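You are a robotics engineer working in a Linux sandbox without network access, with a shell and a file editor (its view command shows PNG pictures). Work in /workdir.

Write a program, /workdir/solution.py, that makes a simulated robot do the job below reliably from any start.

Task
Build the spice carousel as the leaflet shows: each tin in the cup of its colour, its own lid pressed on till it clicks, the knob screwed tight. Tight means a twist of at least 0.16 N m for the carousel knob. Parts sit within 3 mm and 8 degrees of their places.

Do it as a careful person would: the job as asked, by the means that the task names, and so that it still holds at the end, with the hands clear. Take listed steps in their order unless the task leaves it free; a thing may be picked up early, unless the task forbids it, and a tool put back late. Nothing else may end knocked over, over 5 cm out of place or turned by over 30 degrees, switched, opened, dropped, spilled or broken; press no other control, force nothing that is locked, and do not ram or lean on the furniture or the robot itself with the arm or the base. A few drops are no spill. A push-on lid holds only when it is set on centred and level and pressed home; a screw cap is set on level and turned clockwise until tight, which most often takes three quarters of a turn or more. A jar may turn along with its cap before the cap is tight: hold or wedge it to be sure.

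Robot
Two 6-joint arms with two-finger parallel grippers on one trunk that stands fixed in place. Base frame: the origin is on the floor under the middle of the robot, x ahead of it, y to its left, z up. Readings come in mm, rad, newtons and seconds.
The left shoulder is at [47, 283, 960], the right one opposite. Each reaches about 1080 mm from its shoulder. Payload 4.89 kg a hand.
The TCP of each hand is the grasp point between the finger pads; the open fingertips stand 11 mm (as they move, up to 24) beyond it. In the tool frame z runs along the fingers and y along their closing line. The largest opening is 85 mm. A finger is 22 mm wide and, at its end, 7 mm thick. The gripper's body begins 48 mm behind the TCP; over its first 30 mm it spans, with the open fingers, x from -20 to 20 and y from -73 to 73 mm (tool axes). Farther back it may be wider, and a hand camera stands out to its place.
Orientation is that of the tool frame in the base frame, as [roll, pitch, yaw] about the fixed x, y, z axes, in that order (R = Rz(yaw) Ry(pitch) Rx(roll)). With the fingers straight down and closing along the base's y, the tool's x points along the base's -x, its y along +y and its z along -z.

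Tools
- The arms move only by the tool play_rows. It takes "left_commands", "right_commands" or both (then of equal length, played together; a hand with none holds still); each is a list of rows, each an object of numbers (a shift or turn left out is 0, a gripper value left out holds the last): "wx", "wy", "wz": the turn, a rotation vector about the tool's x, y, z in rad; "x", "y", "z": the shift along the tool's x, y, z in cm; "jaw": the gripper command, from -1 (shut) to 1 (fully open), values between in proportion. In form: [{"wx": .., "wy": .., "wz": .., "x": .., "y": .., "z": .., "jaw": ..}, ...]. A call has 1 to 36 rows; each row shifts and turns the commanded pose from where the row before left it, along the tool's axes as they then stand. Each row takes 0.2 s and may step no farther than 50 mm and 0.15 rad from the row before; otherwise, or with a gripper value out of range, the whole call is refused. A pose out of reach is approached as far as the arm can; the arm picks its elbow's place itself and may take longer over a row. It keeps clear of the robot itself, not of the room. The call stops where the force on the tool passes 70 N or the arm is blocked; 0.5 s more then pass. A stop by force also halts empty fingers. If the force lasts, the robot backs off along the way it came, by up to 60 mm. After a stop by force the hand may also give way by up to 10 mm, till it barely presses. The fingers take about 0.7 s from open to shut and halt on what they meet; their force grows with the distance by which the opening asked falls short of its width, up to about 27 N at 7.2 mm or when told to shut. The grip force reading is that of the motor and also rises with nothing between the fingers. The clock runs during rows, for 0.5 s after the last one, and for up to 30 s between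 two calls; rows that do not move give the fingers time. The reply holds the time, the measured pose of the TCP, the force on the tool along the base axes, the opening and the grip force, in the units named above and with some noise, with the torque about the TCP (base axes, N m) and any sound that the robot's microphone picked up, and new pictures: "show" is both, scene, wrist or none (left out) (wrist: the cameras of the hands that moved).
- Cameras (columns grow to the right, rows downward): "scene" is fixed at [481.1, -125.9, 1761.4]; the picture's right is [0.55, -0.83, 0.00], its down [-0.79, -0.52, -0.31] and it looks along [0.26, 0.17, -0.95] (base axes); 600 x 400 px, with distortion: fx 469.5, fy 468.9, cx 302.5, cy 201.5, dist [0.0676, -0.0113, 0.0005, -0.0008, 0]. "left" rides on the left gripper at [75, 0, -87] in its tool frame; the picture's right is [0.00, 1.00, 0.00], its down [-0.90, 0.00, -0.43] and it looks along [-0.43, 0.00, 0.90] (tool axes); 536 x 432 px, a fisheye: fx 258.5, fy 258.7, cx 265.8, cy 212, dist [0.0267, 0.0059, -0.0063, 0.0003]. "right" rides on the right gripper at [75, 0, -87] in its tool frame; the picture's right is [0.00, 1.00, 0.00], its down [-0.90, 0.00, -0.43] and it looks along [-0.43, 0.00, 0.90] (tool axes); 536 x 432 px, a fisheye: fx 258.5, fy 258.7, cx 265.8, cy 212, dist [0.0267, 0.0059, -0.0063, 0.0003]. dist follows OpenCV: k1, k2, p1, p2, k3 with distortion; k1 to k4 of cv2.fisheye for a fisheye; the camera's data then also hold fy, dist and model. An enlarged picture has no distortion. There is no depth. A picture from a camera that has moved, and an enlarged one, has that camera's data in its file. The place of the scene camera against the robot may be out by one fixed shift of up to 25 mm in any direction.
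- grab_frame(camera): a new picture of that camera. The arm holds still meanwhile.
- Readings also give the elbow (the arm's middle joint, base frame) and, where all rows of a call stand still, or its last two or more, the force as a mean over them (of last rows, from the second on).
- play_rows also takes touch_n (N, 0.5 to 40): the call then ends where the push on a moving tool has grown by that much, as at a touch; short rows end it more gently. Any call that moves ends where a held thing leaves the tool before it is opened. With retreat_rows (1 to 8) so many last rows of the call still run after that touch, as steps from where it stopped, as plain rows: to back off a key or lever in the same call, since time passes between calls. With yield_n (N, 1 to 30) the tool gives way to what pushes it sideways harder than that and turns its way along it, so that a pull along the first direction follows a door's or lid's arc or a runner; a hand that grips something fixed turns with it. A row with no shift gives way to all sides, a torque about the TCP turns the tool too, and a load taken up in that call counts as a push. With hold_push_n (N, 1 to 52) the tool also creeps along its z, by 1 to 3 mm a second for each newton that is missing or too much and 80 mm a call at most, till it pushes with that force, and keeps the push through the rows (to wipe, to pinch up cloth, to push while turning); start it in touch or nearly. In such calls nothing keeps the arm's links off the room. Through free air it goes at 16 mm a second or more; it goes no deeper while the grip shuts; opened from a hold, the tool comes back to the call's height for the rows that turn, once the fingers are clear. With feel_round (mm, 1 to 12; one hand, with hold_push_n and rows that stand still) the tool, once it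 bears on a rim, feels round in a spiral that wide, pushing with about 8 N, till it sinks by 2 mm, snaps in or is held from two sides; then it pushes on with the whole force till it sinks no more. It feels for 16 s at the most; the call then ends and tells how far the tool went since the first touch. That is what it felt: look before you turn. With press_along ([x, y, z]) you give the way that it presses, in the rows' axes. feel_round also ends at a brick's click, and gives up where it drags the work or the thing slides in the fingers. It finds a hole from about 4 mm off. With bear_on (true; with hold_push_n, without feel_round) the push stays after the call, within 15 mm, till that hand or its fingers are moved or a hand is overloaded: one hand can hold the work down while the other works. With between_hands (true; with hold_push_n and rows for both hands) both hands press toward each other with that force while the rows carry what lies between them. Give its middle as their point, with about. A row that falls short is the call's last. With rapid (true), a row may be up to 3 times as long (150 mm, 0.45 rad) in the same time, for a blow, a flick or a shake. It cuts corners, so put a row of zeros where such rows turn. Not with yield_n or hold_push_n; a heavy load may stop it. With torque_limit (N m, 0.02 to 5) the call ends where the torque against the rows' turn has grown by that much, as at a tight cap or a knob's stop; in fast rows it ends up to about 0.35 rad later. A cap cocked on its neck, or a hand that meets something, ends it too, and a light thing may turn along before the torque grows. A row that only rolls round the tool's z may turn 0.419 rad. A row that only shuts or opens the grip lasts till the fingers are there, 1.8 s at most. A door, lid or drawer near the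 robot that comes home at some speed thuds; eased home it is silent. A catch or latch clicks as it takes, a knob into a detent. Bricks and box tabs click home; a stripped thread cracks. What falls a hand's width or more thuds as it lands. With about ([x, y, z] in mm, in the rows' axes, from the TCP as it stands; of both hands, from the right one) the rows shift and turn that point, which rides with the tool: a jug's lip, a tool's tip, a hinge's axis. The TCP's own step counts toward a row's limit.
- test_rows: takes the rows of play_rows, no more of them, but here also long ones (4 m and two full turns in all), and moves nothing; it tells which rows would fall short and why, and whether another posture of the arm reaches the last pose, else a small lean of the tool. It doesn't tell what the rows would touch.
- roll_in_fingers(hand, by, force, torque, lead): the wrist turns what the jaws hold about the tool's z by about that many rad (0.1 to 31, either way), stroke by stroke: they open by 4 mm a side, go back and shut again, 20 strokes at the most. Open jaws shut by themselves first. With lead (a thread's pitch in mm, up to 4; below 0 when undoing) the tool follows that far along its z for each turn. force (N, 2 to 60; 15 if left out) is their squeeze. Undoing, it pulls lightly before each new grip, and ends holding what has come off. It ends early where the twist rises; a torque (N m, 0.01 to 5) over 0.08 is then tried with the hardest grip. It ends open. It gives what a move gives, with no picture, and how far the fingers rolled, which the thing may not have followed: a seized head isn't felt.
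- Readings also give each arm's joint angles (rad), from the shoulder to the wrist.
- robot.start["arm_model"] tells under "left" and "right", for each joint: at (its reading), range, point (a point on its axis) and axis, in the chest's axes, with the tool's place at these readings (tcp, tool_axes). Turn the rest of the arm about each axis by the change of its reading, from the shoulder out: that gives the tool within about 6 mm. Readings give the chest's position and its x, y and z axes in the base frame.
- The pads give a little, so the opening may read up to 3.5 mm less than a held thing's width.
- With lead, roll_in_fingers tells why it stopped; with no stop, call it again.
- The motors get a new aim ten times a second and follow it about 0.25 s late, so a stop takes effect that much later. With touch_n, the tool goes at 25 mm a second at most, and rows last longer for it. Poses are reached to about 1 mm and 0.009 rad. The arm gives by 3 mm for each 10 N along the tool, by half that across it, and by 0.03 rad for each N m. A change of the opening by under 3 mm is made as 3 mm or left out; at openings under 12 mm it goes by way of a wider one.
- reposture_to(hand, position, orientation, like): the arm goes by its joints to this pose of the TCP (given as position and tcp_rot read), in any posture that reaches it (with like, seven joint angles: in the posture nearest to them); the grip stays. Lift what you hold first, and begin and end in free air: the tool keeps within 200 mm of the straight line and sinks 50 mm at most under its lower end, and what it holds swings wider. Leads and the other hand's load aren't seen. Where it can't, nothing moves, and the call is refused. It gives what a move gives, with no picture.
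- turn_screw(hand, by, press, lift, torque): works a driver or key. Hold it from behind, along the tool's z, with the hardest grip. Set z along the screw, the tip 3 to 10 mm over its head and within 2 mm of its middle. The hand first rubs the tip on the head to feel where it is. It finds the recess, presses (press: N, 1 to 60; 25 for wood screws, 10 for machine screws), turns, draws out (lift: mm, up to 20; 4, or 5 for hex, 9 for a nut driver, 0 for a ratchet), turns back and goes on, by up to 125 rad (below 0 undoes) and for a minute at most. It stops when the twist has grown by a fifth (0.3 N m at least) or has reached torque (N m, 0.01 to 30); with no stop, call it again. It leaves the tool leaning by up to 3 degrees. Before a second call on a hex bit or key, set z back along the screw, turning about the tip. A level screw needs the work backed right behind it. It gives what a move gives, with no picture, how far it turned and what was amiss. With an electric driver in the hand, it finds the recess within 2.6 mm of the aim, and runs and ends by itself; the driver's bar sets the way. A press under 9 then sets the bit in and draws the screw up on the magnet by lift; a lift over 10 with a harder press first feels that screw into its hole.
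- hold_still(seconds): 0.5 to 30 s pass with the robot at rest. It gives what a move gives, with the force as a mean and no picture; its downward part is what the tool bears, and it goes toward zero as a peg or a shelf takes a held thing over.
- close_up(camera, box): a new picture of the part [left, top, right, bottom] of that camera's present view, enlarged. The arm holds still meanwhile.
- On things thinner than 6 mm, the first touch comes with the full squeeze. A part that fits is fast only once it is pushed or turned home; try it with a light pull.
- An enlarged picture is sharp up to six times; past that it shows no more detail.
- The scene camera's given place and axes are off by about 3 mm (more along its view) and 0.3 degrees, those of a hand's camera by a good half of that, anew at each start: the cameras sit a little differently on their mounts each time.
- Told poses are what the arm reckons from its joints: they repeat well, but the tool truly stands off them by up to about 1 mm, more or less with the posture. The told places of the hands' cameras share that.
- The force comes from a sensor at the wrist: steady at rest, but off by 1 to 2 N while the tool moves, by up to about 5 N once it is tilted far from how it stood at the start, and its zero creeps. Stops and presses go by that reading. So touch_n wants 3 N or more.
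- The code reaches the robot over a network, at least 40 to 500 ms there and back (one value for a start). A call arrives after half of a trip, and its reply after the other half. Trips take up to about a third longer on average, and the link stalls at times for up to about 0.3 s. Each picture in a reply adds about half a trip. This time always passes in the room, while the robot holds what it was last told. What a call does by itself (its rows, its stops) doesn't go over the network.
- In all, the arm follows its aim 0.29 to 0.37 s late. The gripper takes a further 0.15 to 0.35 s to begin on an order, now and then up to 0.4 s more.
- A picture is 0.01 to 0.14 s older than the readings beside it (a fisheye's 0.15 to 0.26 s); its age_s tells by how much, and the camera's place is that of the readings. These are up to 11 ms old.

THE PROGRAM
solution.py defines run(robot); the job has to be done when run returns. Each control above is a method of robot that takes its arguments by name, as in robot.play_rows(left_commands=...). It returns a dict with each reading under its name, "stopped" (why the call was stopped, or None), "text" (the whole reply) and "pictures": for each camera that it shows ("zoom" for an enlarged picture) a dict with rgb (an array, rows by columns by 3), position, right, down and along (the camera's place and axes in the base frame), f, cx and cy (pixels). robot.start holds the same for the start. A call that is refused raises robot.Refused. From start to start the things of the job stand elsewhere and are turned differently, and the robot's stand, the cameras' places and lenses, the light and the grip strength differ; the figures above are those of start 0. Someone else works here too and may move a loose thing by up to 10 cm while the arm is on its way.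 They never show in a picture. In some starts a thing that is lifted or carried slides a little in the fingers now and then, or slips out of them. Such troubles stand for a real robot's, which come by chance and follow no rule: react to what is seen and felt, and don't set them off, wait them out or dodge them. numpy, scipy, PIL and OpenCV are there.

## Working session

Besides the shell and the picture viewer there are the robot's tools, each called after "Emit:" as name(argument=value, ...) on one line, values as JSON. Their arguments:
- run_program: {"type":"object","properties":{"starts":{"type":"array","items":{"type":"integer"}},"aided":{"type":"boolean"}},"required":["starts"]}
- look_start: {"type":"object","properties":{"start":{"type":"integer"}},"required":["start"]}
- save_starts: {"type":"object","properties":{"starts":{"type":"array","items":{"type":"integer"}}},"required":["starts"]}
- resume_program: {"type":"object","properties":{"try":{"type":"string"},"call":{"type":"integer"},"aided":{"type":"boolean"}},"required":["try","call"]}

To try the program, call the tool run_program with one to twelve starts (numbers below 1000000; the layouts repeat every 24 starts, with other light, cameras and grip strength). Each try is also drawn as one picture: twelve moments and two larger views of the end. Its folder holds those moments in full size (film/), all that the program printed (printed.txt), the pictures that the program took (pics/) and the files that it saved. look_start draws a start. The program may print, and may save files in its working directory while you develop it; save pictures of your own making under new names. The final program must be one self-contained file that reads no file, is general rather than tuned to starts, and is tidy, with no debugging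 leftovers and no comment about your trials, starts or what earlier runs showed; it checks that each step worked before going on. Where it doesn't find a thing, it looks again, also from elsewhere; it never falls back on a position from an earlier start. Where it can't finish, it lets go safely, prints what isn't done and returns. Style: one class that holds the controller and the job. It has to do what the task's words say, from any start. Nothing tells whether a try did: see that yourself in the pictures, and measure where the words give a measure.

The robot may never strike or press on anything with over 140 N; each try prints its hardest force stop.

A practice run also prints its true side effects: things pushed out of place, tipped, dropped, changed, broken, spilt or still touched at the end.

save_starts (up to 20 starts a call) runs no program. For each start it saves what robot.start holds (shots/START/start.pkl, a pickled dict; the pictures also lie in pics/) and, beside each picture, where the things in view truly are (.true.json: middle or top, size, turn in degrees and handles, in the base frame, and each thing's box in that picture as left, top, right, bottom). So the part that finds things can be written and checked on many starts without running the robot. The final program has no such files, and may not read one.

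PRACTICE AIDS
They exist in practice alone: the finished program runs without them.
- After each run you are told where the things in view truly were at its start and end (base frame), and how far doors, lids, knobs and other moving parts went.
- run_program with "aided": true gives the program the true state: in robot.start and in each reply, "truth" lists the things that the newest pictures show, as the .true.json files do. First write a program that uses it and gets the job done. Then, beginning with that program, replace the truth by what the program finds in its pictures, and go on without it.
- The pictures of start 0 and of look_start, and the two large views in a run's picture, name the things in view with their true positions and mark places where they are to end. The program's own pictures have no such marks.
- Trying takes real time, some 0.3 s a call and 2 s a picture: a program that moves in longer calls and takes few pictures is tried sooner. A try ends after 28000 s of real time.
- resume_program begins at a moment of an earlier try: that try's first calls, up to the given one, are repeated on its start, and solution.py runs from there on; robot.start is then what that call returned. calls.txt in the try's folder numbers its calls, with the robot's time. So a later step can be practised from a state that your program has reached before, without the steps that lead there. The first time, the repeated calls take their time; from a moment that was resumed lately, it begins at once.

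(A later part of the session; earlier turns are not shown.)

View /workdir/pics/m1.png

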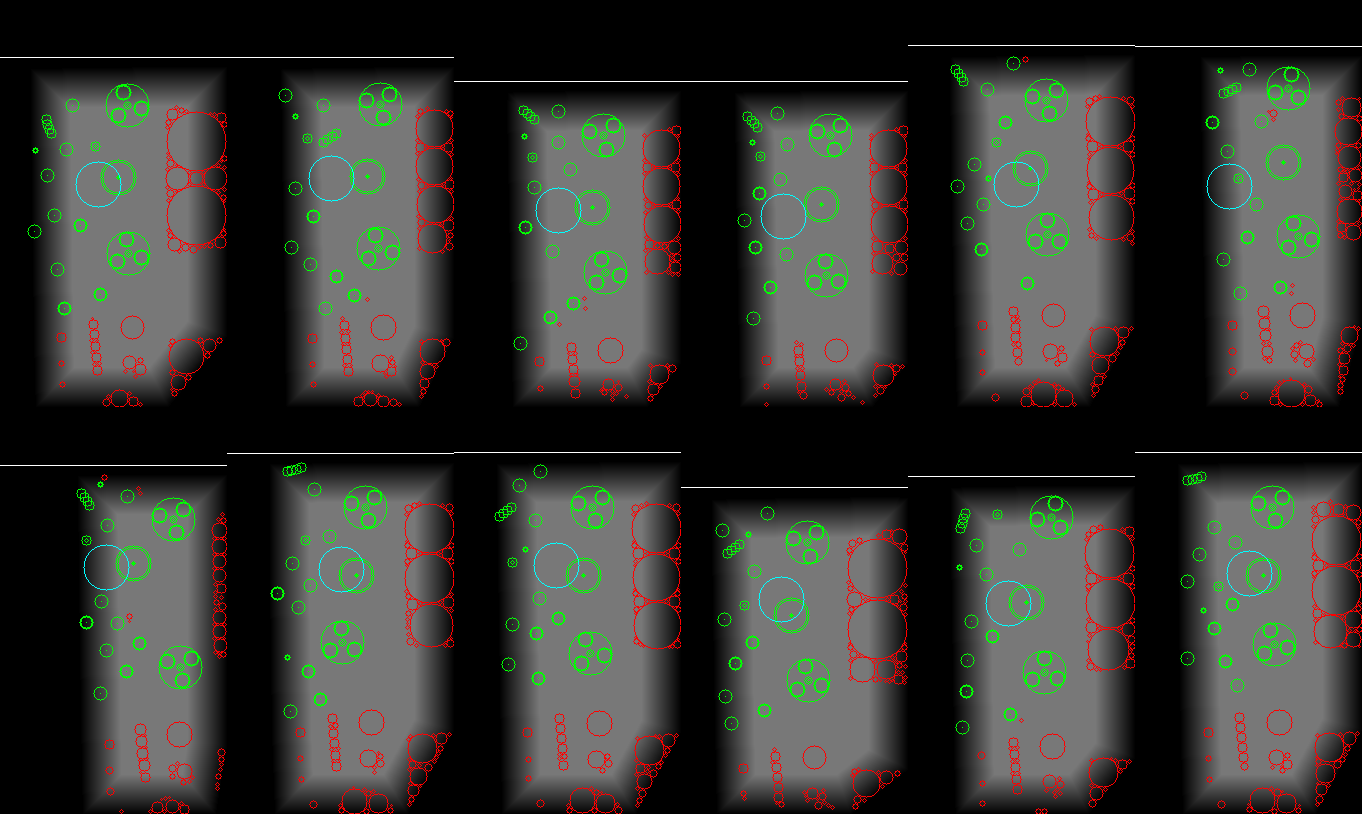

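```bash
cd /workdir && ls && cat build.sh && wc -l src/*.py dev/*.py && cat src/a_head.py src/b_core.py
```

```text
__pycache__
build.sh
dev
mont.py
pics
runs
shots
solution.py
src
start0
#!/bin/sh
cd /workdir; if [ -n "$1" ]; then cat src/[a-f]_*.py dev/hook.py "$@" > solution.py; else cat src/*.py > solution.py; fi; python3 -m py_compile solution.py
    87 src/a_head.py
   373 src/b_core.py
   216 src/c_find.py
   232 src/d_plan.py
   144 src/e_handle.py
   211 src/f_job.py
     4 src/z_run.py
    61 dev/base.py
    16 dev/d1.py
    19 dev/d2.py
    23 dev/d3.py
    20 dev/e1.py
    26 dev/e2.py
    21 dev/e3.py
     4 dev/ed.py
    27 dev/fing.py
    95 dev/fit0.py
    24 dev/fit1.py
    49 dev/fit2.py
    21 dev/fit3.py
    76 dev/hook.py
    22 dev/lay.py
    11 dev/off.py
     5 dev/outl.py
     6 dev/r1.py
    13 dev/s1.py
    11 dev/st.py
    19 dev/t1.py
    26 dev/t2.py
    28 dev/t3.py
    22 dev/v1.py
    28 dev/v2.py
    17 dev/v3.py
    15 dev/x1.py
  1972 total
"""Builds the spice carousel in the leaflet's order, guided by the hand cameras and the force readings.

Lengths are in mm and angles in degrees. A hand pose is [x, y, z, yaw, tilt]: the jaws always close level,
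yaw is the heading away from the hand's camera, and a positive tilt swings the fingers towards that heading.
A part's origin is the middle of its underside and its z axis is the axis that it is turned about.
"""
from contextlib import suppress
from types import SimpleNamespace

import cv2
import numpy as np
from scipy.spatial.transform import Rotation

UP = np.array([0.0, 0.0, 1.0])
SIDE = {"left": 1, "right": -1}

# The arm: stretched length, sideways offset of the wrist, last link and tool.
ARM_LENGTH, WRIST_OFFSET, WRIST_LINK, TOOL_LENGTH = 817.0, 134.0, 100.0, 242.0
# How far the fingertips stand beyond the TCP, by opening.
TIP_BY_GAP = ([0, 25, 35, 45, 60, 72, 85.3], [24.3, 23.9, 23.0, 21.7, 18.9, 15.6, 11.0])
# Edges of an open finger pad in the tool frame, with y counted from the pad's face.
PAD_EDGES = [((-11, 0.25, -24), (-11, 0.25, 6)), ((-7, 0.25, 11), (7, 0.25, 11)), ((9.8, 1, 9.3), (9.8, 6, 9.3)),
             ((11, 6.95, -24), (11, 6.95, 6)), ((11, 1.8, -24), (11, 1.8, 6)), ((11, 2.5, -26.6), (11, 6.2, -26.6)),
             ((-11, 0.7, -26.6), (-11, 3.2, -26.6))]

# Half sections (radius, height) of the turned shapes.
PROFILES = {
    "foot": [(0, 0), (55.8, 0), (56, 12), (50, 18), (6, 18), (6, 137), (4, 138.5), (4, 150), (3, 152), (0, 152)],
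    "washer": [(6.9, 0), (15.6, 0), (15.75, 9), (7.3, 9)],
    "spacer": [(6.6, 0), (10, 0), (9.9, 50), (7.4, 50), (6.7, 48.7)],
    "open tin": [(0, 0), (20.8, 0), (21.5, 10), (21.5, 36.3), (20.4, 39), (20.3, 46.5), (18.9, 48), (0, 48)],
    "closed tin": [(0, 0), (20.6, 0), (21.5, 10), (21.5, 39.5), (23.4, 39.6), (23.5, 51.7), (0, 51.7)],
    "lid": [(0, 0), (23.3, 0), (23.5, 12.7), (0, 12.7)],
    "deck": [(6.8, 0), (68.8, 0), (68.9, 6.3), (13, 6.1), (13, 29.7), (7.1, 30)],
    "cup": [(0, 5.8), (25.1, 6.1), (25.3, 20.5), (23.7, 20.5), (22.5, 6.4), (0, 6.4)],
    "knob": [(0, 0), (11, 0), (7.9, 40), (15.9, 46), (15.9, 60), (12, 64), (0, 64)],
}
CUP_CIRCLE, CUP_FLOOR, CUP_RIM = 42.0, 6.0, 20.5

# Each deck's cups, counter-clockwise from above; cups of the same index stand opposite each other.
DECKS = {"herb deck": ("purple", "green", "teal"), "spice deck": ("red", "orange", "yellow")}
HUES = {"red": -6, "orange": 22, "yellow": 49, "green": 122, "teal": 194, "purple": 257}
OPEN_TINS = ("green", "orange", "red")
# The kind and the colour of each part.
KIT = {"foot": ("foot", "grey"), "washer": ("washer", "yellow"), "spacer": ("spacer", "grey"), "knob": ("knob", "black"),
       **{name: ("deck", None) for name in DECKS},
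       **{f"{colour} tin": ("open tin" if colour in OPEN_TINS else "closed tin", colour) for colour in HUES},
       **{f"{colour} lid": ("lid", colour) for colour in OPEN_TINS}}
# Heights over the table at which the parts on the post come to rest.
LEVELS = {"foot": 0.0, "washer": 18.0, "herb deck": 27.0, "spacer": 57.0, "spice deck": 107.0, "knob": 137.0}
POST_TOP, LID_SEAT = 152.0, 39.0
# The knob's thread: how high the knob rests on it before it is turned, its pitch, and the twist to be given (N m).
THREAD_LENGTH, THREAD_PITCH, KNOB_TWIST = 9.5, 1.5, 0.26
ATTEMPTS = 5

# For a standing part: its width between the pads, the height of the fingertips over its underside,
# and how much of that depth of grip may be given up to a tilt.
GRIPS = {"foot": (12.0, 110.0, 8.0), "washer": (31.5, 0.5, 0.7), "deck": (26.0, 21.0, 0.8), "spacer": (20.0, 35.0, 5.0),
         "open tin": (43.0, 20.0, 5.0), "closed tin": (47.0, 33.0, 5.0), "lid": (47.0, 1.0, 1.5), "knob": (32.0, 42.0, 4.0)}
# For a lying part: where along its axis it is taken.
LYING_GRIPS = {"knob": 53.0, "spacer": 38.0, "open tin": 29.0, "closed tin": 45.0}
TILTS = (0, 8, -8, 16, -16, 24, -24, 30, -30, 35, -35, 40, -40, 45, -45)
OPEN_BY, RELEASE_BY = 24.0, 16.0
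YAWS = np.arange(-220.0, 221.0, 10.0)
# The tallest loose part, the room that is kept over things, and the height allowed for furniture beside the table.
LOOSE_HEIGHT, HEADROOM, FURNITURE_HEIGHT = 52.0, 18.0, 178.0
HOUSING_RADIUS = 65.0

# The places in front of the robot that are searched, and how far the table's tint and shade may vary (log units).
MAP_PITCH = 3.0
WORKSPACE = np.stack(np.meshgrid(np.arange(480, 1160, MAP_PITCH), np.arange(-520, 700, MAP_PITCH)), -1)
TABLE_TINT_RANGE, TABLE_SHADE_RANGE = 0.085, 0.75
# The hands look down from these places across the workspace, in turn from near and from far: (x, tilt, x looked at).
STATIONS = (-100, -225, -350, 25, 150, 275, 400, 525)
VANTAGES = ((700, 0, 750), (800, 12, 880))

# The radii at which each kind shows on the map of the table.
BLOB_RADII = {"foot": (45, 70), "deck": (55, 90), "washer": (10, 26), "spacer": (7, 22), "knob": (11, 28),
              "lid": (12, 38), "open tin": (12, 38), "closed tin": (12, 38)}
# Scores are given as shares of what a clear view of each kind yields; speckled and black parts show their edges badly.
CLEAR_SCORES = dict.fromkeys(PROFILES, 0.85) | {"foot": 0.55, "knob": 0.65, "spacer": 0.8}
SURE_SCORE, FOUND_SCORE, FAINT_SCORE = 0.82, 0.62, 0.45
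# How far the axis of a lying part is from the vertical.
LYING_TILTS = {"knob": 84.0, "spacer": 90.0, "open tin": 90.0, "closed tin": 87.0}

EDGE_SLOPE = 2.5
RAY_STEPS = np.geomspace(0.5, 220, 80)


class CarouselBuilder:
    """The controller of both arms and the job that they do."""

    def __init__(self, robot):
        self.robot = robot
        self.state = dict(robot.start)
        # Until it is measured, the table is taken to be as high as the start pose allows.
        self.table = self.state["right_position"][2] - 200
        self.heard = ""
        self.active = None
        self.kit = {name: SimpleNamespace(name=name, kind=kind, colour=colour, pos=None, rot=np.eye(3), seated=False,
                                          steady=False)
                    for name, (kind, colour) in KIT.items()}
        self.parts = {}
        self.white = np.ones(3)
        self.clutter = np.zeros((0, 5))
        self.ground = None
        self.sections = {kind: self.section_mask(profile) for kind, profile in PROFILES.items()}
        self.hands = {}
        for name, side in SIDE.items():
            position, axes = self.measured(name)
            picture = robot.start["pictures"][name]
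            self.hands[name] = SimpleNamespace(
                name=name, side=side, lens=picture, held=None, grip=None, gap=85.0, way_back=None, calibration=0.0,
                base=np.add(self.state["chest position"], robot.start["arm_model"][name]["point"][0]),
                aim=(position, axes), aim_trust=1, pose=np.r_[position, 0.0, 0.0],
                home=np.array([470.0, side * 400.0, position[2], 0.0, 0.0]),
                camera_at=axes.T @ (picture["position"] - position),
                camera_axes=np.array([picture[key] for key in ("right", "down", "along")]) @ axes,
                camera_shift=np.zeros(3), camera_turn=np.eye(3))

    # ---- geometry of the robot ----

    @staticmethod
    def turn(axis, degrees):
        return Rotation.from_rotvec(np.asarray(axis, float) * np.radians(degrees)).as_matrix()

    @staticmethod
    def frame(pose):
        """The tool's axes, as columns, at one hand pose or an array of them."""
        yaw, tilt = np.radians(pose[..., 3]), np.radians(pose[..., 4:5])
        ahead = np.stack([np.cos(yaw), np.sin(yaw), 0 * yaw], -1)
        across = np.stack([-np.sin(yaw), np.cos(yaw), 0 * yaw], -1)
        return np.stack([-np.cos(tilt) * ahead - np.sin(tilt) * UP, across, np.sin(tilt) * ahead - np.cos(tilt) * UP], -1)

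    def posture(self, hand, poses):
        """For each pose: the reach that the arm has to spare, and the middles of its wrist housings."""
        axes = self.frame(poses)
        wrist = poses[:, :3] - TOOL_LENGTH * axes[:, :, 2]
        out = wrist - hand.base
        heading = np.arctan2(out[:, 1], out[:, 0])
        heading += hand.side * np.arcsin(np.minimum(WRIST_OFFSET / np.hypot(out[:, 0], out[:, 1]), 1))
        ahead = np.c_[np.cos(heading), np.sin(heading), 0 * heading]
        across = np.cross(UP, ahead)
        link = np.cross(axes[:, :, 2], across)
        link /= np.linalg.norm(link, axis=1, keepdims=True)
        knuckle = wrist - WRIST_LINK * link
        spare = ARM_LENGTH - np.hypot(((knuckle - hand.base) * ahead).sum(1), knuckle[:, 2] - hand.base[2])
        roll = np.degrees(np.arctan2((link * axes[:, :, 1]).sum(1), -(link * axes[:, :, 0]).sum(1)))
        wound = np.maximum(abs(roll), abs(poses[:, 3] - np.degrees(heading))) > 166
        housings = np.stack([wrist, knuckle, knuckle + hand.side * 130 * across], 1)
        return np.where(wound, -1000.0, spare), housings

    @staticmethod
    def tip(gap):
        return float(np.interp(gap, *TIP_BY_GAP))

    def hand_boxes(self, gap):
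        """Boxes (low corner, high corner) in the tool frame that cover the hand; the camera's come last."""
        half, tip = gap / 2, self.tip(gap)
        finger = [((-11, half, tip - 37.5), (11, half + 7.5, tip)),
                  ((-9, half + 7, tip - 45), (9, half + 13.5, tip - 6)),
                  ((-15, half + 1, tip - 56), (15, half + 32, tip - 39)),
                  ((-15, half + 12, -92), (15, 62 + 0.15 * gap, tip - 54)),
                  ((-20, max(0.55 * half, 11), -62), (20, half + 12, tip - 50))]
        mirrored = [((low[0], -high[1], low[2]), (high[0], -low[1], high[2])) for low, high in finger]
        body = [((-20, -28, -62), (20, 28, -48)), ((-20, -42, -100), (20, 42, -62)), ((-38, -38, -200), (38, 38, -97)),
                ((-55, -17, -122), (-31, 17, -81)), ((38, -6, -126), (70, 6, -102)),
                ((62, -16, -112), (86, 16, -82)), ((72, -16, -118), (98, 16, -97))]
        return np.array(finger + mirrored + body, float)

    def hand_points(self, gap):
        """Points on the hand's skin, in the tool frame."""
        points = []
        for low, high in self.hand_boxes(gap):
            counts = 2 * np.ceil((high - low) / np.interp(high[2], [-95, 0], [42, 16])).astype(int) + 1
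            grid = np.stack(np.meshgrid(*map(np.linspace, low, high, counts)), -1).reshape(-1, 3)
            points.append(grid[((grid == low) | (grid == high)).any(1)])
        return np.concatenate(points)

    # ---- commands ----

    def call(self, control, **arguments):
        reply = getattr(self.robot, control)(**arguments)
        self.state.update(reply)
        self.heard += " ".join(line for line in reply["text"].splitlines() if line.startswith("heard"))
        return reply

    def measured(self, name):
        return (np.array(self.state[name + "_position"], float),
                Rotation.from_euler("xyz", self.state[name + "_tcp_rot"]).as_matrix())

    def reading(self, hand, what):
        return np.array(self.state[f"{hand.name}_{what}"], float)

    def resync(self, hand):
        """Takes the measured pose as the commanded one, after a call that chose its own end."""
        position, axes = hand.aim = self.measured(hand.name)
        hand.aim_trust = 0
        yaw = np.degrees(np.arctan2(-axes[0, 1], axes[1, 1]))
        joints = np.degrees(self.reading(hand, "joint angles"))
        yaw += 360 * np.round((hand.side * (joints[6] - joints[0]) - yaw) / 360)
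        hand.pose = np.r_[position, yaw, np.degrees(np.arctan2(-axes[2, 0], -axes[2, 2]))]

    def glide(self, hand, *waypoints, step=35.0, free=True, **options):
        """Moves straight through the waypoints. Returns why it was stopped, or None."""
        poses, last, way = [], hand.pose, np.zeros(5)
        for goal in waypoints:
            change = goal - last
            size = max(np.linalg.norm(change[:3]) / step, np.hypot(*change[3:]) / 7.5)
            if size < 0.002:
                continue
            if poses and way @ change < 0.6 * np.linalg.norm(way) * np.linalg.norm(change):
                poses.append(last)
            poses += list(np.linspace(last, goal, int(np.ceil(size)) + 1)[1:])
            last, way = goal, change
        poses.append(last)
        position, axes = hand.aim
        rows = []
        for pose in poses:
            shift = axes.T @ (pose[:3] - position) / 10
            twist = Rotation.from_matrix(axes.T @ self.frame(pose)).as_rotvec()
            rows.append(dict(zip(("x", "y", "z", "wx", "wy", "wz"), map(float, np.round(np.r_[shift, twist], 6)))))
            position, axes = pose[:3], self.frame(pose)
        for first in range(0, len(rows), 36):
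            reply = self.call("play_rows", **{hand.name + "_commands": rows[first:first + 36]}, **options)
            hand.pose = poses[min(first + 35, len(poses) - 1)].copy()
            if reply["stopped"]:
                self.resync(hand)
                return reply["stopped"]
        hand.aim = (position, axes)
        if free:
            # The joints stick a little, so each reading only nudges the estimate of the commanded pose.
            true_position, true_axes = self.measured(hand.name)
            gain = 1.0 if np.linalg.norm(true_position - position) > 2.5 else max(1 / (hand.aim_trust + 1), 0.3)
            hand.aim_trust += 1
            twist = Rotation.from_matrix(axes.T @ true_axes).as_rotvec()
            hand.aim = (position + gain * (true_position - position), axes @ Rotation.from_rotvec(gain * twist).as_matrix())
        return None

    def jaws(self, hand, gap):
        """Drives the jaws towards an opening and returns the one that they reach."""
        self.call("play_rows", **{hand.name + "_commands": [{"jaw": float(np.clip(gap / 42.5 - 1, -1, 1))}]})
        hand.gap = float(self.reading(hand, "finger_gap"))
        return hand.gap

    # ---- pictures ----

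    def snap(self, hand, point, radius):
        """An enlarged picture of the ball of that radius round a point, from the hand's camera."""
        position, axes = self.measured(hand.name)
        lens = hand.lens
        ray = hand.camera_axes @ (axes.T @ (point - position) - hand.camera_at)
        off_axis = np.hypot(*ray[:2]) + 1e-9
        middle = np.array([lens["cx"], lens["cy"]]) + lens["f"] * np.arctan2(off_axis, ray[2]) * ray[:2] / off_axis
        size = np.array(lens["rgb"].shape[1::-1])
        half = np.clip(lens["f"] * np.arctan(radius / np.linalg.norm(ray)), 36, size[1] / 2)
        middle = np.clip(middle, half, size - half)
        box = [int(round(edge)) for edge in np.r_[middle - half, middle + half]]
        picture = self.robot.close_up(camera=hand.name, box=box)["pictures"]["zoom"]
        looks = np.array([picture[key] for key in ("right", "down", "along")])
        return SimpleNamespace(
            rgb=picture["rgb"], f=picture["f"], centre=np.array([picture["cx"], picture["cy"]]), slopes={},
            origin=picture["position"] + axes @ hand.camera_shift, axes=looks @ axes @ hand.camera_turn.T @ axes.T,
            tool=(position, axes), boxes=self.hand_boxes(hand.gap)[:-3])

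    @staticmethod
    def project(view, points):
        rays = (points - view.origin) @ view.axes.T
        return view.centre + view.f * rays[..., :2] / np.maximum(rays[..., 2:], 1e-3)

    @staticmethod
    def sample(image, pixels):
        pixels = pixels.astype(np.float32)
        return cv2.remap(image, pixels[..., 0], pixels[..., 1], cv2.INTER_LINEAR)

    @staticmethod
    def edge_field(image, blur):
        """The colour structure tensor of an image as (energy, cos 2a, sin 2a); a is the direction across the edge."""
        smooth = cv2.GaussianBlur(np.sqrt(image.astype(np.float32) + 12) * 22, (0, 0), blur)
        dx, dy = (cv2.Sobel(smooth, -1, *order) * (blur / 8) for order in ((1, 0), (0, 1)))
        return np.stack([(dx * dx + dy * dy).sum(2), (dx * dx - dy * dy).sum(2), 2 * (dx * dy).sum(2)], -1)

    def across(self, view, blur, pixels, normals):
        """At pixels (n x m) along n normals: the slope across the edge, and how well an edge there agrees (-1 to 1)."""
        if blur not in view.slopes:
            view.slopes[blur] = self.edge_field(view.rgb, blur)
        field = self.sample(view.slopes[blur], pixels)
        nx, ny = normals[:, :1], normals[:, 1:]
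        lean = field[..., 1] * (nx * nx - ny * ny) + field[..., 2] * 2 * nx * ny
        return np.sqrt(np.maximum(field[..., 0] + lean, 0) / 2), lean / (field[..., 0] + EDGE_SLOPE ** 2)

    def normals(self, view, points, tangents):
        pixels = self.project(view, points)
        along = self.project(view, points + 0.1 * tangents) - pixels
        return pixels, along[:, ::-1] * [-1, 1] / (np.linalg.norm(along, axis=1, keepdims=True) + 1e-9)

    def nearest_edges(self, view, pixels, normals, reach):
        """How far along each normal the likeliest edge within reach lies, and its weight."""
        steps = np.arange(-np.ceil(reach) - 0.5, np.ceil(reach) + 0.6, 0.5)
        slope, _ = self.across(view, 1.0, pixels[:, None] + normals[:, None] * steps[:, None], normals)
        inner = slope[:, 1:-1]
        merit = ((inner >= slope[:, :-2]) & (inner > slope[:, 2:])) * inner * np.exp(-(steps[1:-1] / reach) ** 2)
        best, each = merit.argmax(1) + 1, np.arange(len(pixels))
        before, peak, after = (slope[each, best + k] for k in (-1, 0, 1))
        offset = steps[best] + 0.25 * (before - after) / np.minimum(before - 2 * peak + after, -1e-6)
        weight = (merit.max(1) > 0) * peak ** 2 / (peak ** 2 + 9 * EDGE_SLOPE ** 2) / (1 + (2.5 * offset / reach) ** 2)
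        return np.where(weight > 0, offset, 0), weight

    # ---- fitting shapes to pictures ----

    @staticmethod
    def section_mask(profile):
        mask = np.zeros((800, 400), np.uint8)
        cv2.fillPoly(mask, [np.round((np.array(profile) + [0, 1]) * 5).astype(np.int32)], 1)
        axis = mask[:, 0].copy()
        mask = cv2.erode(mask, np.ones((3, 3), np.uint8))
        mask[:, 0] = axis
        return mask > 0

    @staticmethod
    def cup_offset(index):
        angle = np.radians(120 * index)
        return CUP_CIRCLE * np.array([np.cos(angle), np.sin(angle), 0])

    def solids(self, part):
        """The turned shapes that a part consists of, each with its offset."""
        cups = [("cup", self.cup_offset(index)) for index in range(3)] if part.kind == "deck" else []
        return [(part.kind, np.zeros(3))] + cups

    def hidden(self, view, points, blockers):
        """Which points are outside the picture or behind the hand or one of the blockers."""
        pixels = self.project(view, points)
        hidden = ((pixels < 4) | (pixels > np.array(view.rgb.shape[1::-1]) - 5)).any(1)
        rays = view.origin - points
        position, axes = view.tool
        start, way = ((points - position) @ axes)[:, None], (rays @ axes)[:, None] + 1e-9
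        low, high = (view.boxes[:, 0] - 0.7 - start) / way, (view.boxes[:, 1] + 0.7 - start) / way
        hidden |= (np.maximum(np.minimum(low, high).max(2), 0) < np.maximum(low, high).min(2)).any(1)
        rays /= np.linalg.norm(rays, axis=1, keepdims=True)
        for part in blockers:
            for kind, offset in self.solids(part):
                size = np.max(PROFILES[kind], 0)
                start, way = (points - part.pos) @ part.rot - offset, rays @ part.rot
                miss = np.linalg.norm(np.cross(start - UP * size[1] / 2, way), axis=1)
                near = np.flatnonzero(~hidden & (miss < np.hypot(size[0], size[1] / 2) + 1))
                probe = start[near, None] + way[near, None] * RAY_STEPS[:, None]
                rows = np.clip(probe[..., 2] * 5 + 5.5, 0, 799).astype(int)
                columns = np.minimum(np.hypot(probe[..., 0], probe[..., 1]) * 5 + 0.5, 399).astype(int)
                hidden[near] = self.sections[kind][rows, columns].any(1)
        return hidden

    def contour(self, view, part, blockers, spacing):
        """Points and tangents, in the part's frame, of those of its edges and outlines that the view shows."""
        points, tangents = [], []
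        for kind, offset in self.solids(part):
            eye = (view.origin - part.pos) @ part.rot - offset
            profile = PROFILES[kind]
            for (r0, z0), (r1, z1) in zip(profile, profile[1:] + profile[:1]):
                if r0 == 0:
                    continue
                angles = np.linspace(0, 2 * np.pi, int(np.clip(2 * np.pi * r0 / spacing, 16, 150)), endpoint=False)
                points.append(offset + np.c_[r0 * np.cos(angles), r0 * np.sin(angles), z0 + 0 * angles])
                tangents.append(np.c_[-np.sin(angles), np.cos(angles), 0 * angles])
                grazing = (r0 + (r1 - r0) / (z1 - z0) * (eye[2] - z0)) / (np.hypot(*eye[:2]) + 1e-9) if z1 - z0 > 4 else 1
                if abs(grazing) < 0.95:
                    for angle in np.arctan2(eye[1], eye[0]) + np.array([-1, 1]) * np.arccos(grazing):
                        ends = np.array([[r * np.cos(angle), r * np.sin(angle), z] for r, z in ((r0, z0), (r1, z1))])
                        line = np.linspace(*ends, int((z1 - z0) / spacing / 1.5) + 3)[1:-1]
                        points.append(offset + line)
                        tangents.append(np.tile((ends[1] - ends[0]) / np.linalg.norm(ends[1] - ends[0]), (len(line), 1)))
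        points, tangents = np.concatenate(points), np.concatenate(tangents)
        seen = ~self.hidden(view, points @ part.rot.T + part.pos, [part] + blockers)
        return points[seen], tangents[seen]

    @staticmethod
    def moved(part, twist, pivot):
        """A copy of the part, shifted by twist[:3] and turned about the pivot by the rotation vector twist[3:]."""
        turn = Rotation.from_rotvec(twist[3:]).as_matrix()
        return SimpleNamespace(**{**vars(part), "pos": pivot + turn @ (part.pos - pivot) + twist[:3], "rot": turn @ part.rot})

    def align(self, view, edges, body, freedoms, pivot, reaches):
        """Fits the pose of a body to the picture's edges; edges(body) gives the points and tangents in its frame.

        Each row of freedoms is a twist that the body may make, scaled to the size that is to be expected.
        """
        amounts = np.zeros(len(freedoms))
        pixel = np.linalg.norm(pivot - view.origin) / view.f
        for index, reach in enumerate(reaches):
            now = self.moved(body, amounts @ freedoms, pivot)
            if index % 3 == 0:
                local, directions = edges(now)
            if len(local) < 12:
                break
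            points = local @ now.rot.T + now.pos
            pixels, normals = self.normals(view, points, directions @ now.rot.T)
            offset, weight = self.nearest_edges(view, pixels, normals, max(reach / pixel, 1.5))
            weight *= (pixel / 0.6) ** 2 * 200 / len(points)
            effects = np.array([((self.project(view, points + 0.01 * (twist[:3] + np.cross(twist[3:], points - pivot)))
                                  - pixels) * normals).sum(1) * 100 for twist in freedoms])
            amounts += np.linalg.solve((effects * weight) @ effects.T + np.eye(len(amounts)), effects @ (weight * offset) - amounts)
        return self.moved(body, amounts @ freedoms, pivot)

    def sweep(self, view, local, directions, body, shifts, blur):
        """How well the edges of a body agree with the picture at each of the shifts."""
        if len(local) < 12:
            return np.full(len(shifts), -1.0)
        points = local @ body.rot.T + body.pos
        _, normals = self.normals(view, points, directions @ body.rot.T)
        return self.across(view, blur, self.project(view, points[:, None] + shifts), normals)[1].mean(0)

    def fit(self, view, part, freedoms, search, blockers=(), turns=(np.zeros(3),), pivot=None):
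        """Finds a part near its supposed pose; returns a copy of it with the fitted pose and a score.

        It is first sought as far as search along the first two freedoms, at each of the trial turns.
        """
        blockers = list(blockers)
        pivot = self.middle(part) if pivot is None else pivot
        pixel = np.linalg.norm(pivot - view.origin) / view.f
        pitch = max(search / 14, 0.7, pixel)
        blur = max(1.0, round(0.6 * pitch / pixel))
        ways = freedoms[:2, :3] / np.linalg.norm(freedoms[:2, :3], axis=1, keepdims=True)
        ticks = np.arange(-np.ceil(search / pitch), np.ceil(search / pitch) + 1) * pitch
        shifts = np.stack(np.meshgrid(ticks, ticks), -1).reshape(-1, 2) @ ways
        best = (-np.inf, part)
        for turn in turns:
            trial = self.moved(part, np.r_[0, 0, 0, turn], pivot)
            scores = self.sweep(view, *self.contour(view, trial, blockers, 5.0), trial, shifts, blur)
            if scores.max() > best[0]:
                best = (scores.max(), self.moved(trial, np.r_[shifts[scores.argmax()], 0, 0, 0], pivot))
        found = self.align(view, lambda body: self.contour(view, body, blockers, 2.0), best[1], freedoms, pivot,
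                           np.array([1.6, 1.3, 1.0, 0.8, 0.6, 0.5, 0.4]) * max(1.0, pitch / 1.2))
        local, directions = self.contour(view, found, blockers, 2.0)
        score = self.sweep(view, local, directions, found, np.zeros((1, 3)), max(1.0, round(0.25 / pixel)))[0]
        found.score = score / CLEAR_SCORES[part.kind]
        found.edge_count = len(local)
        return found

    @staticmethod
    def middle(part):
        return part.pos + part.rot[:, 2] * np.max(PROFILES[part.kind], 0)[1] / 2

    def calibrate(self, hand):
        """Corrects the pose of the hand's camera from where it sees the open finger pads."""
        hand.camera_shift, hand.camera_turn = np.zeros(3), np.eye(3)
        position, axes = self.measured(hand.name)
        view = self.snap(hand, position - 6 * axes[:, 2], 70)
        ends = (np.array(PAD_EDGES) + [0, self.reading(hand, "finger_gap") / 2, 0])
        ends = np.concatenate([ends, ends * [1, -1, 1]])
        local = np.linspace(ends[:, 0], ends[:, 1], 14).reshape(-1, 3)
        directions = np.tile(ends[:, 1] - ends[:, 0], (14, 1))
        directions /= np.linalg.norm(directions, axis=1, keepdims=True)
        pads = SimpleNamespace(pos=position, rot=axes)
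        ticks = np.arange(-7.2, 7.3, 0.6)
        shifts = np.stack(np.meshgrid(ticks, ticks, ticks), -1).reshape(-1, 3)
        pads.pos = position + shifts[self.sweep(view, local, directions, pads, shifts, 1.0).argmax()]
        pads = self.align(view, lambda body: (local, directions), pads, np.diag([3, 3, 3, 0.006, 0.006, 0.006]),
                          position, [0.9, 0.8, 0.6, 0.6, 0.5, 0.5])
        hand.camera_turn = pads.rot.T @ axes
        hand.camera_shift = pads.rot.T @ (view.origin - pads.pos) - axes.T @ (view.origin - position)
        hand.calibration = self.sweep(view, local, directions, pads, np.zeros((1, 3)), 1.0)[0]
```

```bash
cd /workdir && cat src/c_find.py
```

```text
    # ---- finding things ----

    def bare_map(self, view):
        """Per pixel: 1 for the bare table, -1 for anything else and 0 where the hand is in the way."""
        tones = np.log(cv2.GaussianBlur(view.rgb.astype(np.float32), (0, 0), 1.5) + 6)
        tint, light = tones[..., ::2] - tones[..., 1:2], tones[..., 1]
        weight = np.exp(3 * (light - light.max()))
        counts, bins = np.histogramdd(tint.reshape(-1, 2), 100, [(-1, 1)] * 2, weights=weight.ravel())
        commonest = np.unravel_index(cv2.GaussianBlur(counts, (0, 0), 1).argmax(), counts.shape)
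        view.tint = bins[0][list(commonest)] + 0.01
        alike = np.linalg.norm(tint - view.tint, axis=2) < TABLE_TINT_RANGE
        bare = alike & (light > np.average(light, weights=alike * weight) - TABLE_SHADE_RANGE)
        bare &= self.edge_field(view.rgb, 1.0)[..., 0] < (4 * EDGE_SLOPE) ** 2
        pixels = np.stack(np.meshgrid(*(np.linspace(0, n, 100) for n in light.shape[::-1])), -1).reshape(-1, 2)
        far = view.origin + 400 * np.c_[(pixels - view.centre) / view.f, np.ones(len(pixels))] @ view.axes
        blocked = cv2.dilate(self.hidden(view, far, []).reshape(100, 100).astype(np.float32), np.ones((3, 3)))
        return np.where(bare, 1, -1).astype(np.float32) * (cv2.resize(blocked, light.shape[::-1]) < 0.5)

    def votes(self, views, grid, height):
        """For a grid of places at one height: the sum of what the views say, and how many of them see each place."""
        points = np.dstack([grid, np.full(grid.shape[:2], height)])
        said = np.array([self.sample(view.bare, self.project(view, points)) for view in views])
        return said.sum(0), abs(said).sum(0)

    def rough_table_height(self, views):
        """The height at which the views agree best on where the table is bare."""
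        def agreement(height):
            total, count = self.votes(views, WORKSPACE[::2, ::2], height)
            return (total ** 2 - count).sum() / (count ** 2 - count).sum()
        return max(np.arange(self.table - 260, self.table + 60, 5), key=agreement)

    def map_table(self, views, heights):
        """For each place of the workspace: how far it lies inside the bare table, inside a thing on it, and inside its edge."""
        totals, counts = np.swapaxes([self.votes(views, WORKSPACE, self.table + height) for height in heights], 0, 1)
        seen = counts[0] > 0.5
        bare = (totals[0] > -0.3 * counts[0]) & ~((totals < -0.7 * counts) & (counts > 1.5)).any(0) & seen
        _, labels, stats, _ = cv2.connectedComponentsWithStats(cv2.morphologyEx(np.uint8(bare), cv2.MORPH_OPEN, np.ones((3, 3))))
        bare = labels == 1 + stats[1:, cv2.CC_STAT_AREA].argmax()
        top = cv2.fillConvexPoly(np.zeros(bare.shape, np.uint8), cv2.convexHull(cv2.findNonZero(np.uint8(bare))), 1) > 0
        return [cv2.distanceTransform(np.pad(np.uint8(mask), 1), cv2.DIST_L2, 5)[1:-1, 1:-1] * MAP_PITCH
                for mask in (bare, top & seen & ~bare, top)]

    @staticmethod
    def blobs(depth):
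        """Discs (x, y, radius) that fill the things on the table, the largest first."""
        depth, discs = depth.copy(), []
        while depth.max() > 5:
            place, radius = WORKSPACE.reshape(-1, 2)[depth.argmax()], depth.max()
            discs.append((*place, radius))
            depth = np.minimum(depth, np.linalg.norm(WORKSPACE - place, axis=2) - radius + 2)
        return np.array(discs).reshape(-1, 3)

    def likeness(self, views, part, colour, solid=0):
        """The share of a colour among the coloured points that the views show of one of a part's shapes."""
        kind, offset = self.solids(part)[solid]
        profile = np.array(PROFILES[kind], float)
        ring = np.exp(2j * np.pi * np.arange(14) / 14)
        points = np.concatenate([np.c_[r * ring.real, r * ring.imag, z + 0 * ring.real]
                                 for ends in zip(profile, np.roll(profile, -1, 0))
                                 for r, z in np.linspace(*ends, int(np.linalg.norm(ends[1] - ends[0]) / 4) + 2)[1:-1]])
        points = (points + offset) @ part.rot.T + part.pos
        colours = [self.sample(view.rgb, self.project(view, points)[None])[0][~self.hidden(view, points, [part])]
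                   / self.white / np.percentile(view.rgb[::8, ::8, 1], 90) for view in views]
        hue, saturation, light = cv2.cvtColor(np.float32([np.vstack([np.ones(3), *colours])]), cv2.COLOR_RGB2HSV)[0].T
        if colour in ("grey", "black"):
            return np.mean((saturation < 0.25) & (light < (0.45 if colour == "black" else 2)))
        nearest = abs((hue[:, None] - list(HUES.values()) + 180) % 360 - 180).argmin(1)
        weight = np.clip(saturation - 0.2, 0, 0.25)
        return weight[nearest == list(HUES).index(colour)].sum() / (weight.sum() + 0.02 * len(weight))

    def match(self, views, part, shifts, blur):
        """A copy of the part at the shift where its edges agree best with all the views together, with a score."""
        total, count = np.zeros(len(shifts)), 0
        for view in views:
            local, directions = self.contour(view, part, [], 4.0)
            if len(local) >= 12:
                total += len(local) * self.sweep(view, local, directions, part, shifts, blur)
                count += len(local)
        found = self.moved(part, np.r_[shifts[total.argmax()], 0, 0, 0], part.pos)
        found.score = total.max() / (count + 20) / CLEAR_SCORES[part.kind]
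        return found

    @staticmethod
    def lattice(reach, pitch, height=0.0):
        """Shifts of up to reach on the level, and of up to height up and down."""
        level, up = (pitch * np.arange(-np.floor(size / pitch), np.floor(size / pitch) + 1) for size in (reach, height))
        return np.stack(np.meshgrid(level, level, up), -1).reshape(-1, 3)

    def posed(self, part, rot, place):
        """A copy of the part that rests on the table in an attitude, with its middle over a place."""
        radii, heights = np.transpose(PROFILES[part.kind])
        lowest = (heights * rot[2, 2] - radii * np.hypot(*rot[:2, 2])).min()
        pos = np.r_[place - rot[:2, 2] * heights.max() / 2, self.table - lowest]
        return SimpleNamespace(**{**vars(part), "pos": pos, "rot": rot})

    def attitudes(self, part, fallen):
        """The ways in which a part may stand on the table, or else those in which it may have fallen over."""
        spins = [self.turn(UP, spin) for spin in (range(0, 120, 12) if part.kind == "deck" else [0])]
        if not fallen:
            return spins
        lying = [self.turn(UP, heading) @ self.turn([0, 1, 0], LYING_TILTS[part.kind])
                 for heading in range(0, 360, 15) if part.kind in LYING_TILTS]
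        return lying

    def colour_match(self, views, part):
        """How well the colours at a part's pose are its own; a deck is turned so that its cups' colours are right."""
        if part.kind == "deck":
            shares = np.array([[self.likeness(views, part, colour, 1 + cup) for cup in range(3)] for colour in DECKS[part.name]])
            sums = [np.trace(np.roll(shares, -turn, 1)) / 3 for turn in range(3)]
            part.rot = part.rot @ self.turn(UP, 120 * np.argmax(sums))
            return max(sums)
        return self.likeness(views, part, part.colour)

    def candidates(self, views, seed, parts, fallen):
        """The poses at which each of some parts of one kind fits best near a seed."""
        point = np.r_[seed[:2], self.table + 20]
        views = sorted((view for view in views if not self.hidden(view, point[None], [])[0]),
                       key=lambda view: np.linalg.norm(view.origin - point))[:4]
        trials = [self.match(views, self.posed(parts[0], rot, seed[:2]), self.lattice(24, 3), 2.0)
                  for rot in self.attitudes(parts[0], fallen)]
        found = max(trials, key=lambda trial: trial.score, default=None)
        if found is None or found.score < 0.25:
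            return []
        turns = [-7, -3.5, 0, 3.5, 7] if len(trials) > 1 else [0]
        trials = [self.moved(found, np.r_[0, 0, 0, UP * np.radians(turn)], self.middle(found)) for turn in turns]
        found = max((self.match(views, trial, self.lattice(3, 1), 1.0) for trial in trials), key=lambda trial: trial.score)
        copies = [SimpleNamespace(**{**vars(part), "pos": found.pos, "rot": found.rot}) for part in parts]
        for copy in copies:
            copy.score = found.score * min(1.0, self.colour_match(views, copy) / 0.5)
        return copies

    def covered(self, discs, parts):
        """Which discs have their middles on one of the parts."""
        return self.aside(discs[:, None], self.columns(parts, False)).min(1, initial=np.inf) < 5

    def recognise(self, views, found):
        """Adds the poses of the parts that are not yet among those found, first of those that clearly stand."""
        seeds, options = self.blobs(self.map_table(views, (3, 15, 30, 48))[1]), []
        for fallen, least_score in ((False, SURE_SCORE), (True, FOUND_SCORE)):
            for seed in seeds[~self.covered(seeds, found.values())]:
                for kind, (least, most) in BLOB_RADII.items():
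                    parts = [part for part in self.kit.values() if part.kind == kind and part.name not in found]
                    if parts and least <= seed[2] <= most:
                        options += self.candidates(views, seed, parts, fallen)
            for option in sorted(options, key=lambda option: -option.score):
                if option.score > least_score and not self.covered(self.middle(option)[None], found.values())[0]:
                    found.setdefault(option.name, option)

    def look_around(self, swap):
        """Takes pictures of the whole workspace; swap chooses the other vantage at each station."""
        views = []
        for index, y in enumerate(STATIONS):
            hand = self.hands["left" if y > 0 else "right"]
            x, tilt, target = VANTAGES[(index + swap) % 2]
            if hand.gap < 80:
                self.jaws(hand, 85)
            self.travel(hand, np.array([x, y, self.state["chest position"][2] + 110, 0, tilt]))
            if hand.calibration < 0.82:
                self.calibrate(hand)
            views.append(self.snap(hand, np.array([target, y, self.table]), 265))
            views[-1].bare = self.bare_map(views[-1])
        self.white = np.exp(np.insert(np.median([view.tint for view in views], 0), 1, 0))
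        return views

    def measure_table(self, views):
        """Finds the table's height in the pictures, and then exactly by a light touch at an empty place."""
        hand = self.hands["left"]
        self.table = self.rough_table_height(views)
        room, _, self.ground = self.map_table(views, (0, 20, 45))
        poses = np.c_[WORKSPACE.reshape(-1, 2), np.tile([self.table + self.tip(0), 0, 0], (room.size, 1))]
        merit = np.minimum(room.ravel(), 70) + np.minimum(poses[:, 1], 0) / 2 - poses[:, 0] / 100
        goal = poses[np.where(self.posture(hand, poses)[0] > 30, merit, -np.inf).argmax()]
        self.jaws(hand, 0)
        self.move(hand, np.r_[goal[:2], hand.pose[2], 0, 0], goal + [0, 0, 60, 0, 0])
        self.move(hand, goal + [0, 0, 10, 0, 0], step=5.0, touch_n=7.0)
        if not self.glide(hand, goal - [0, 0, 40, 0, 0], step=1.3, touch_n=4.0):
            raise RuntimeError("the table is not where it was seen")
        self.table = hand.pose[2] - self.tip(0)
        self.move(hand, hand.pose + [0, 0, POST_TOP + HEADROOM, 0, 0])

    def note_clutter(self, views):
        """Notes what else stands on the table, taller the wider it is, and room for furniture to the right of it."""
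        _, things, self.ground = self.map_table(views, (3,))
        discs = self.blobs(things * (self.ground > 8))
        discs = discs[self.aside(discs[:, None], self.columns(self.parts.values(), False)).min(1, initial=np.inf) > 12]
        x, y = WORKSPACE[self.ground > 0].min(0)
        self.clutter = np.vstack([np.c_[discs, self.table + 15 + 2 * discs[:, 2], 0 * discs[:, 2]],
                                  (x + 400, y - 430, 0, self.table + FURNITURE_HEIGHT, 400)])

    def survey(self):
        """Looks the table over, from other places too if need be, and notes where each loose part is."""
        first = self.ground is None
        found = {name: part for name, part in self.parts.items() if part.seated and (name != "foot" or self.kit["washer"].seated)}
        for swap in (0, 1):
            views = self.look_around(swap)
            if self.ground is None:
                self.measure_table(views)
            self.recognise(views, found)
            if len(found) == len(self.kit):
                break
        for name, pose in found.items():
            part = self.kit[name]
            part.steady = name in self.parts and np.linalg.norm(pose.pos - part.pos) < 5
            part.pos, part.rot = pose.pos, pose.rot
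        self.parts = {name: self.kit[name] for name in found}
        if first:
            self.note_clutter(views)

    def locate(self, hand, part):
        """Corrects the pose of a loose part from close by."""
        found = self.sight(hand, part, 9)
        if found.score > FOUND_SCORE:
            part.pos, part.rot = np.r_[found.pos[:2], part.pos[2]], found.rot
        elif not part.steady:
            raise RuntimeError(f"the {part.name} is not where it was seen")
```

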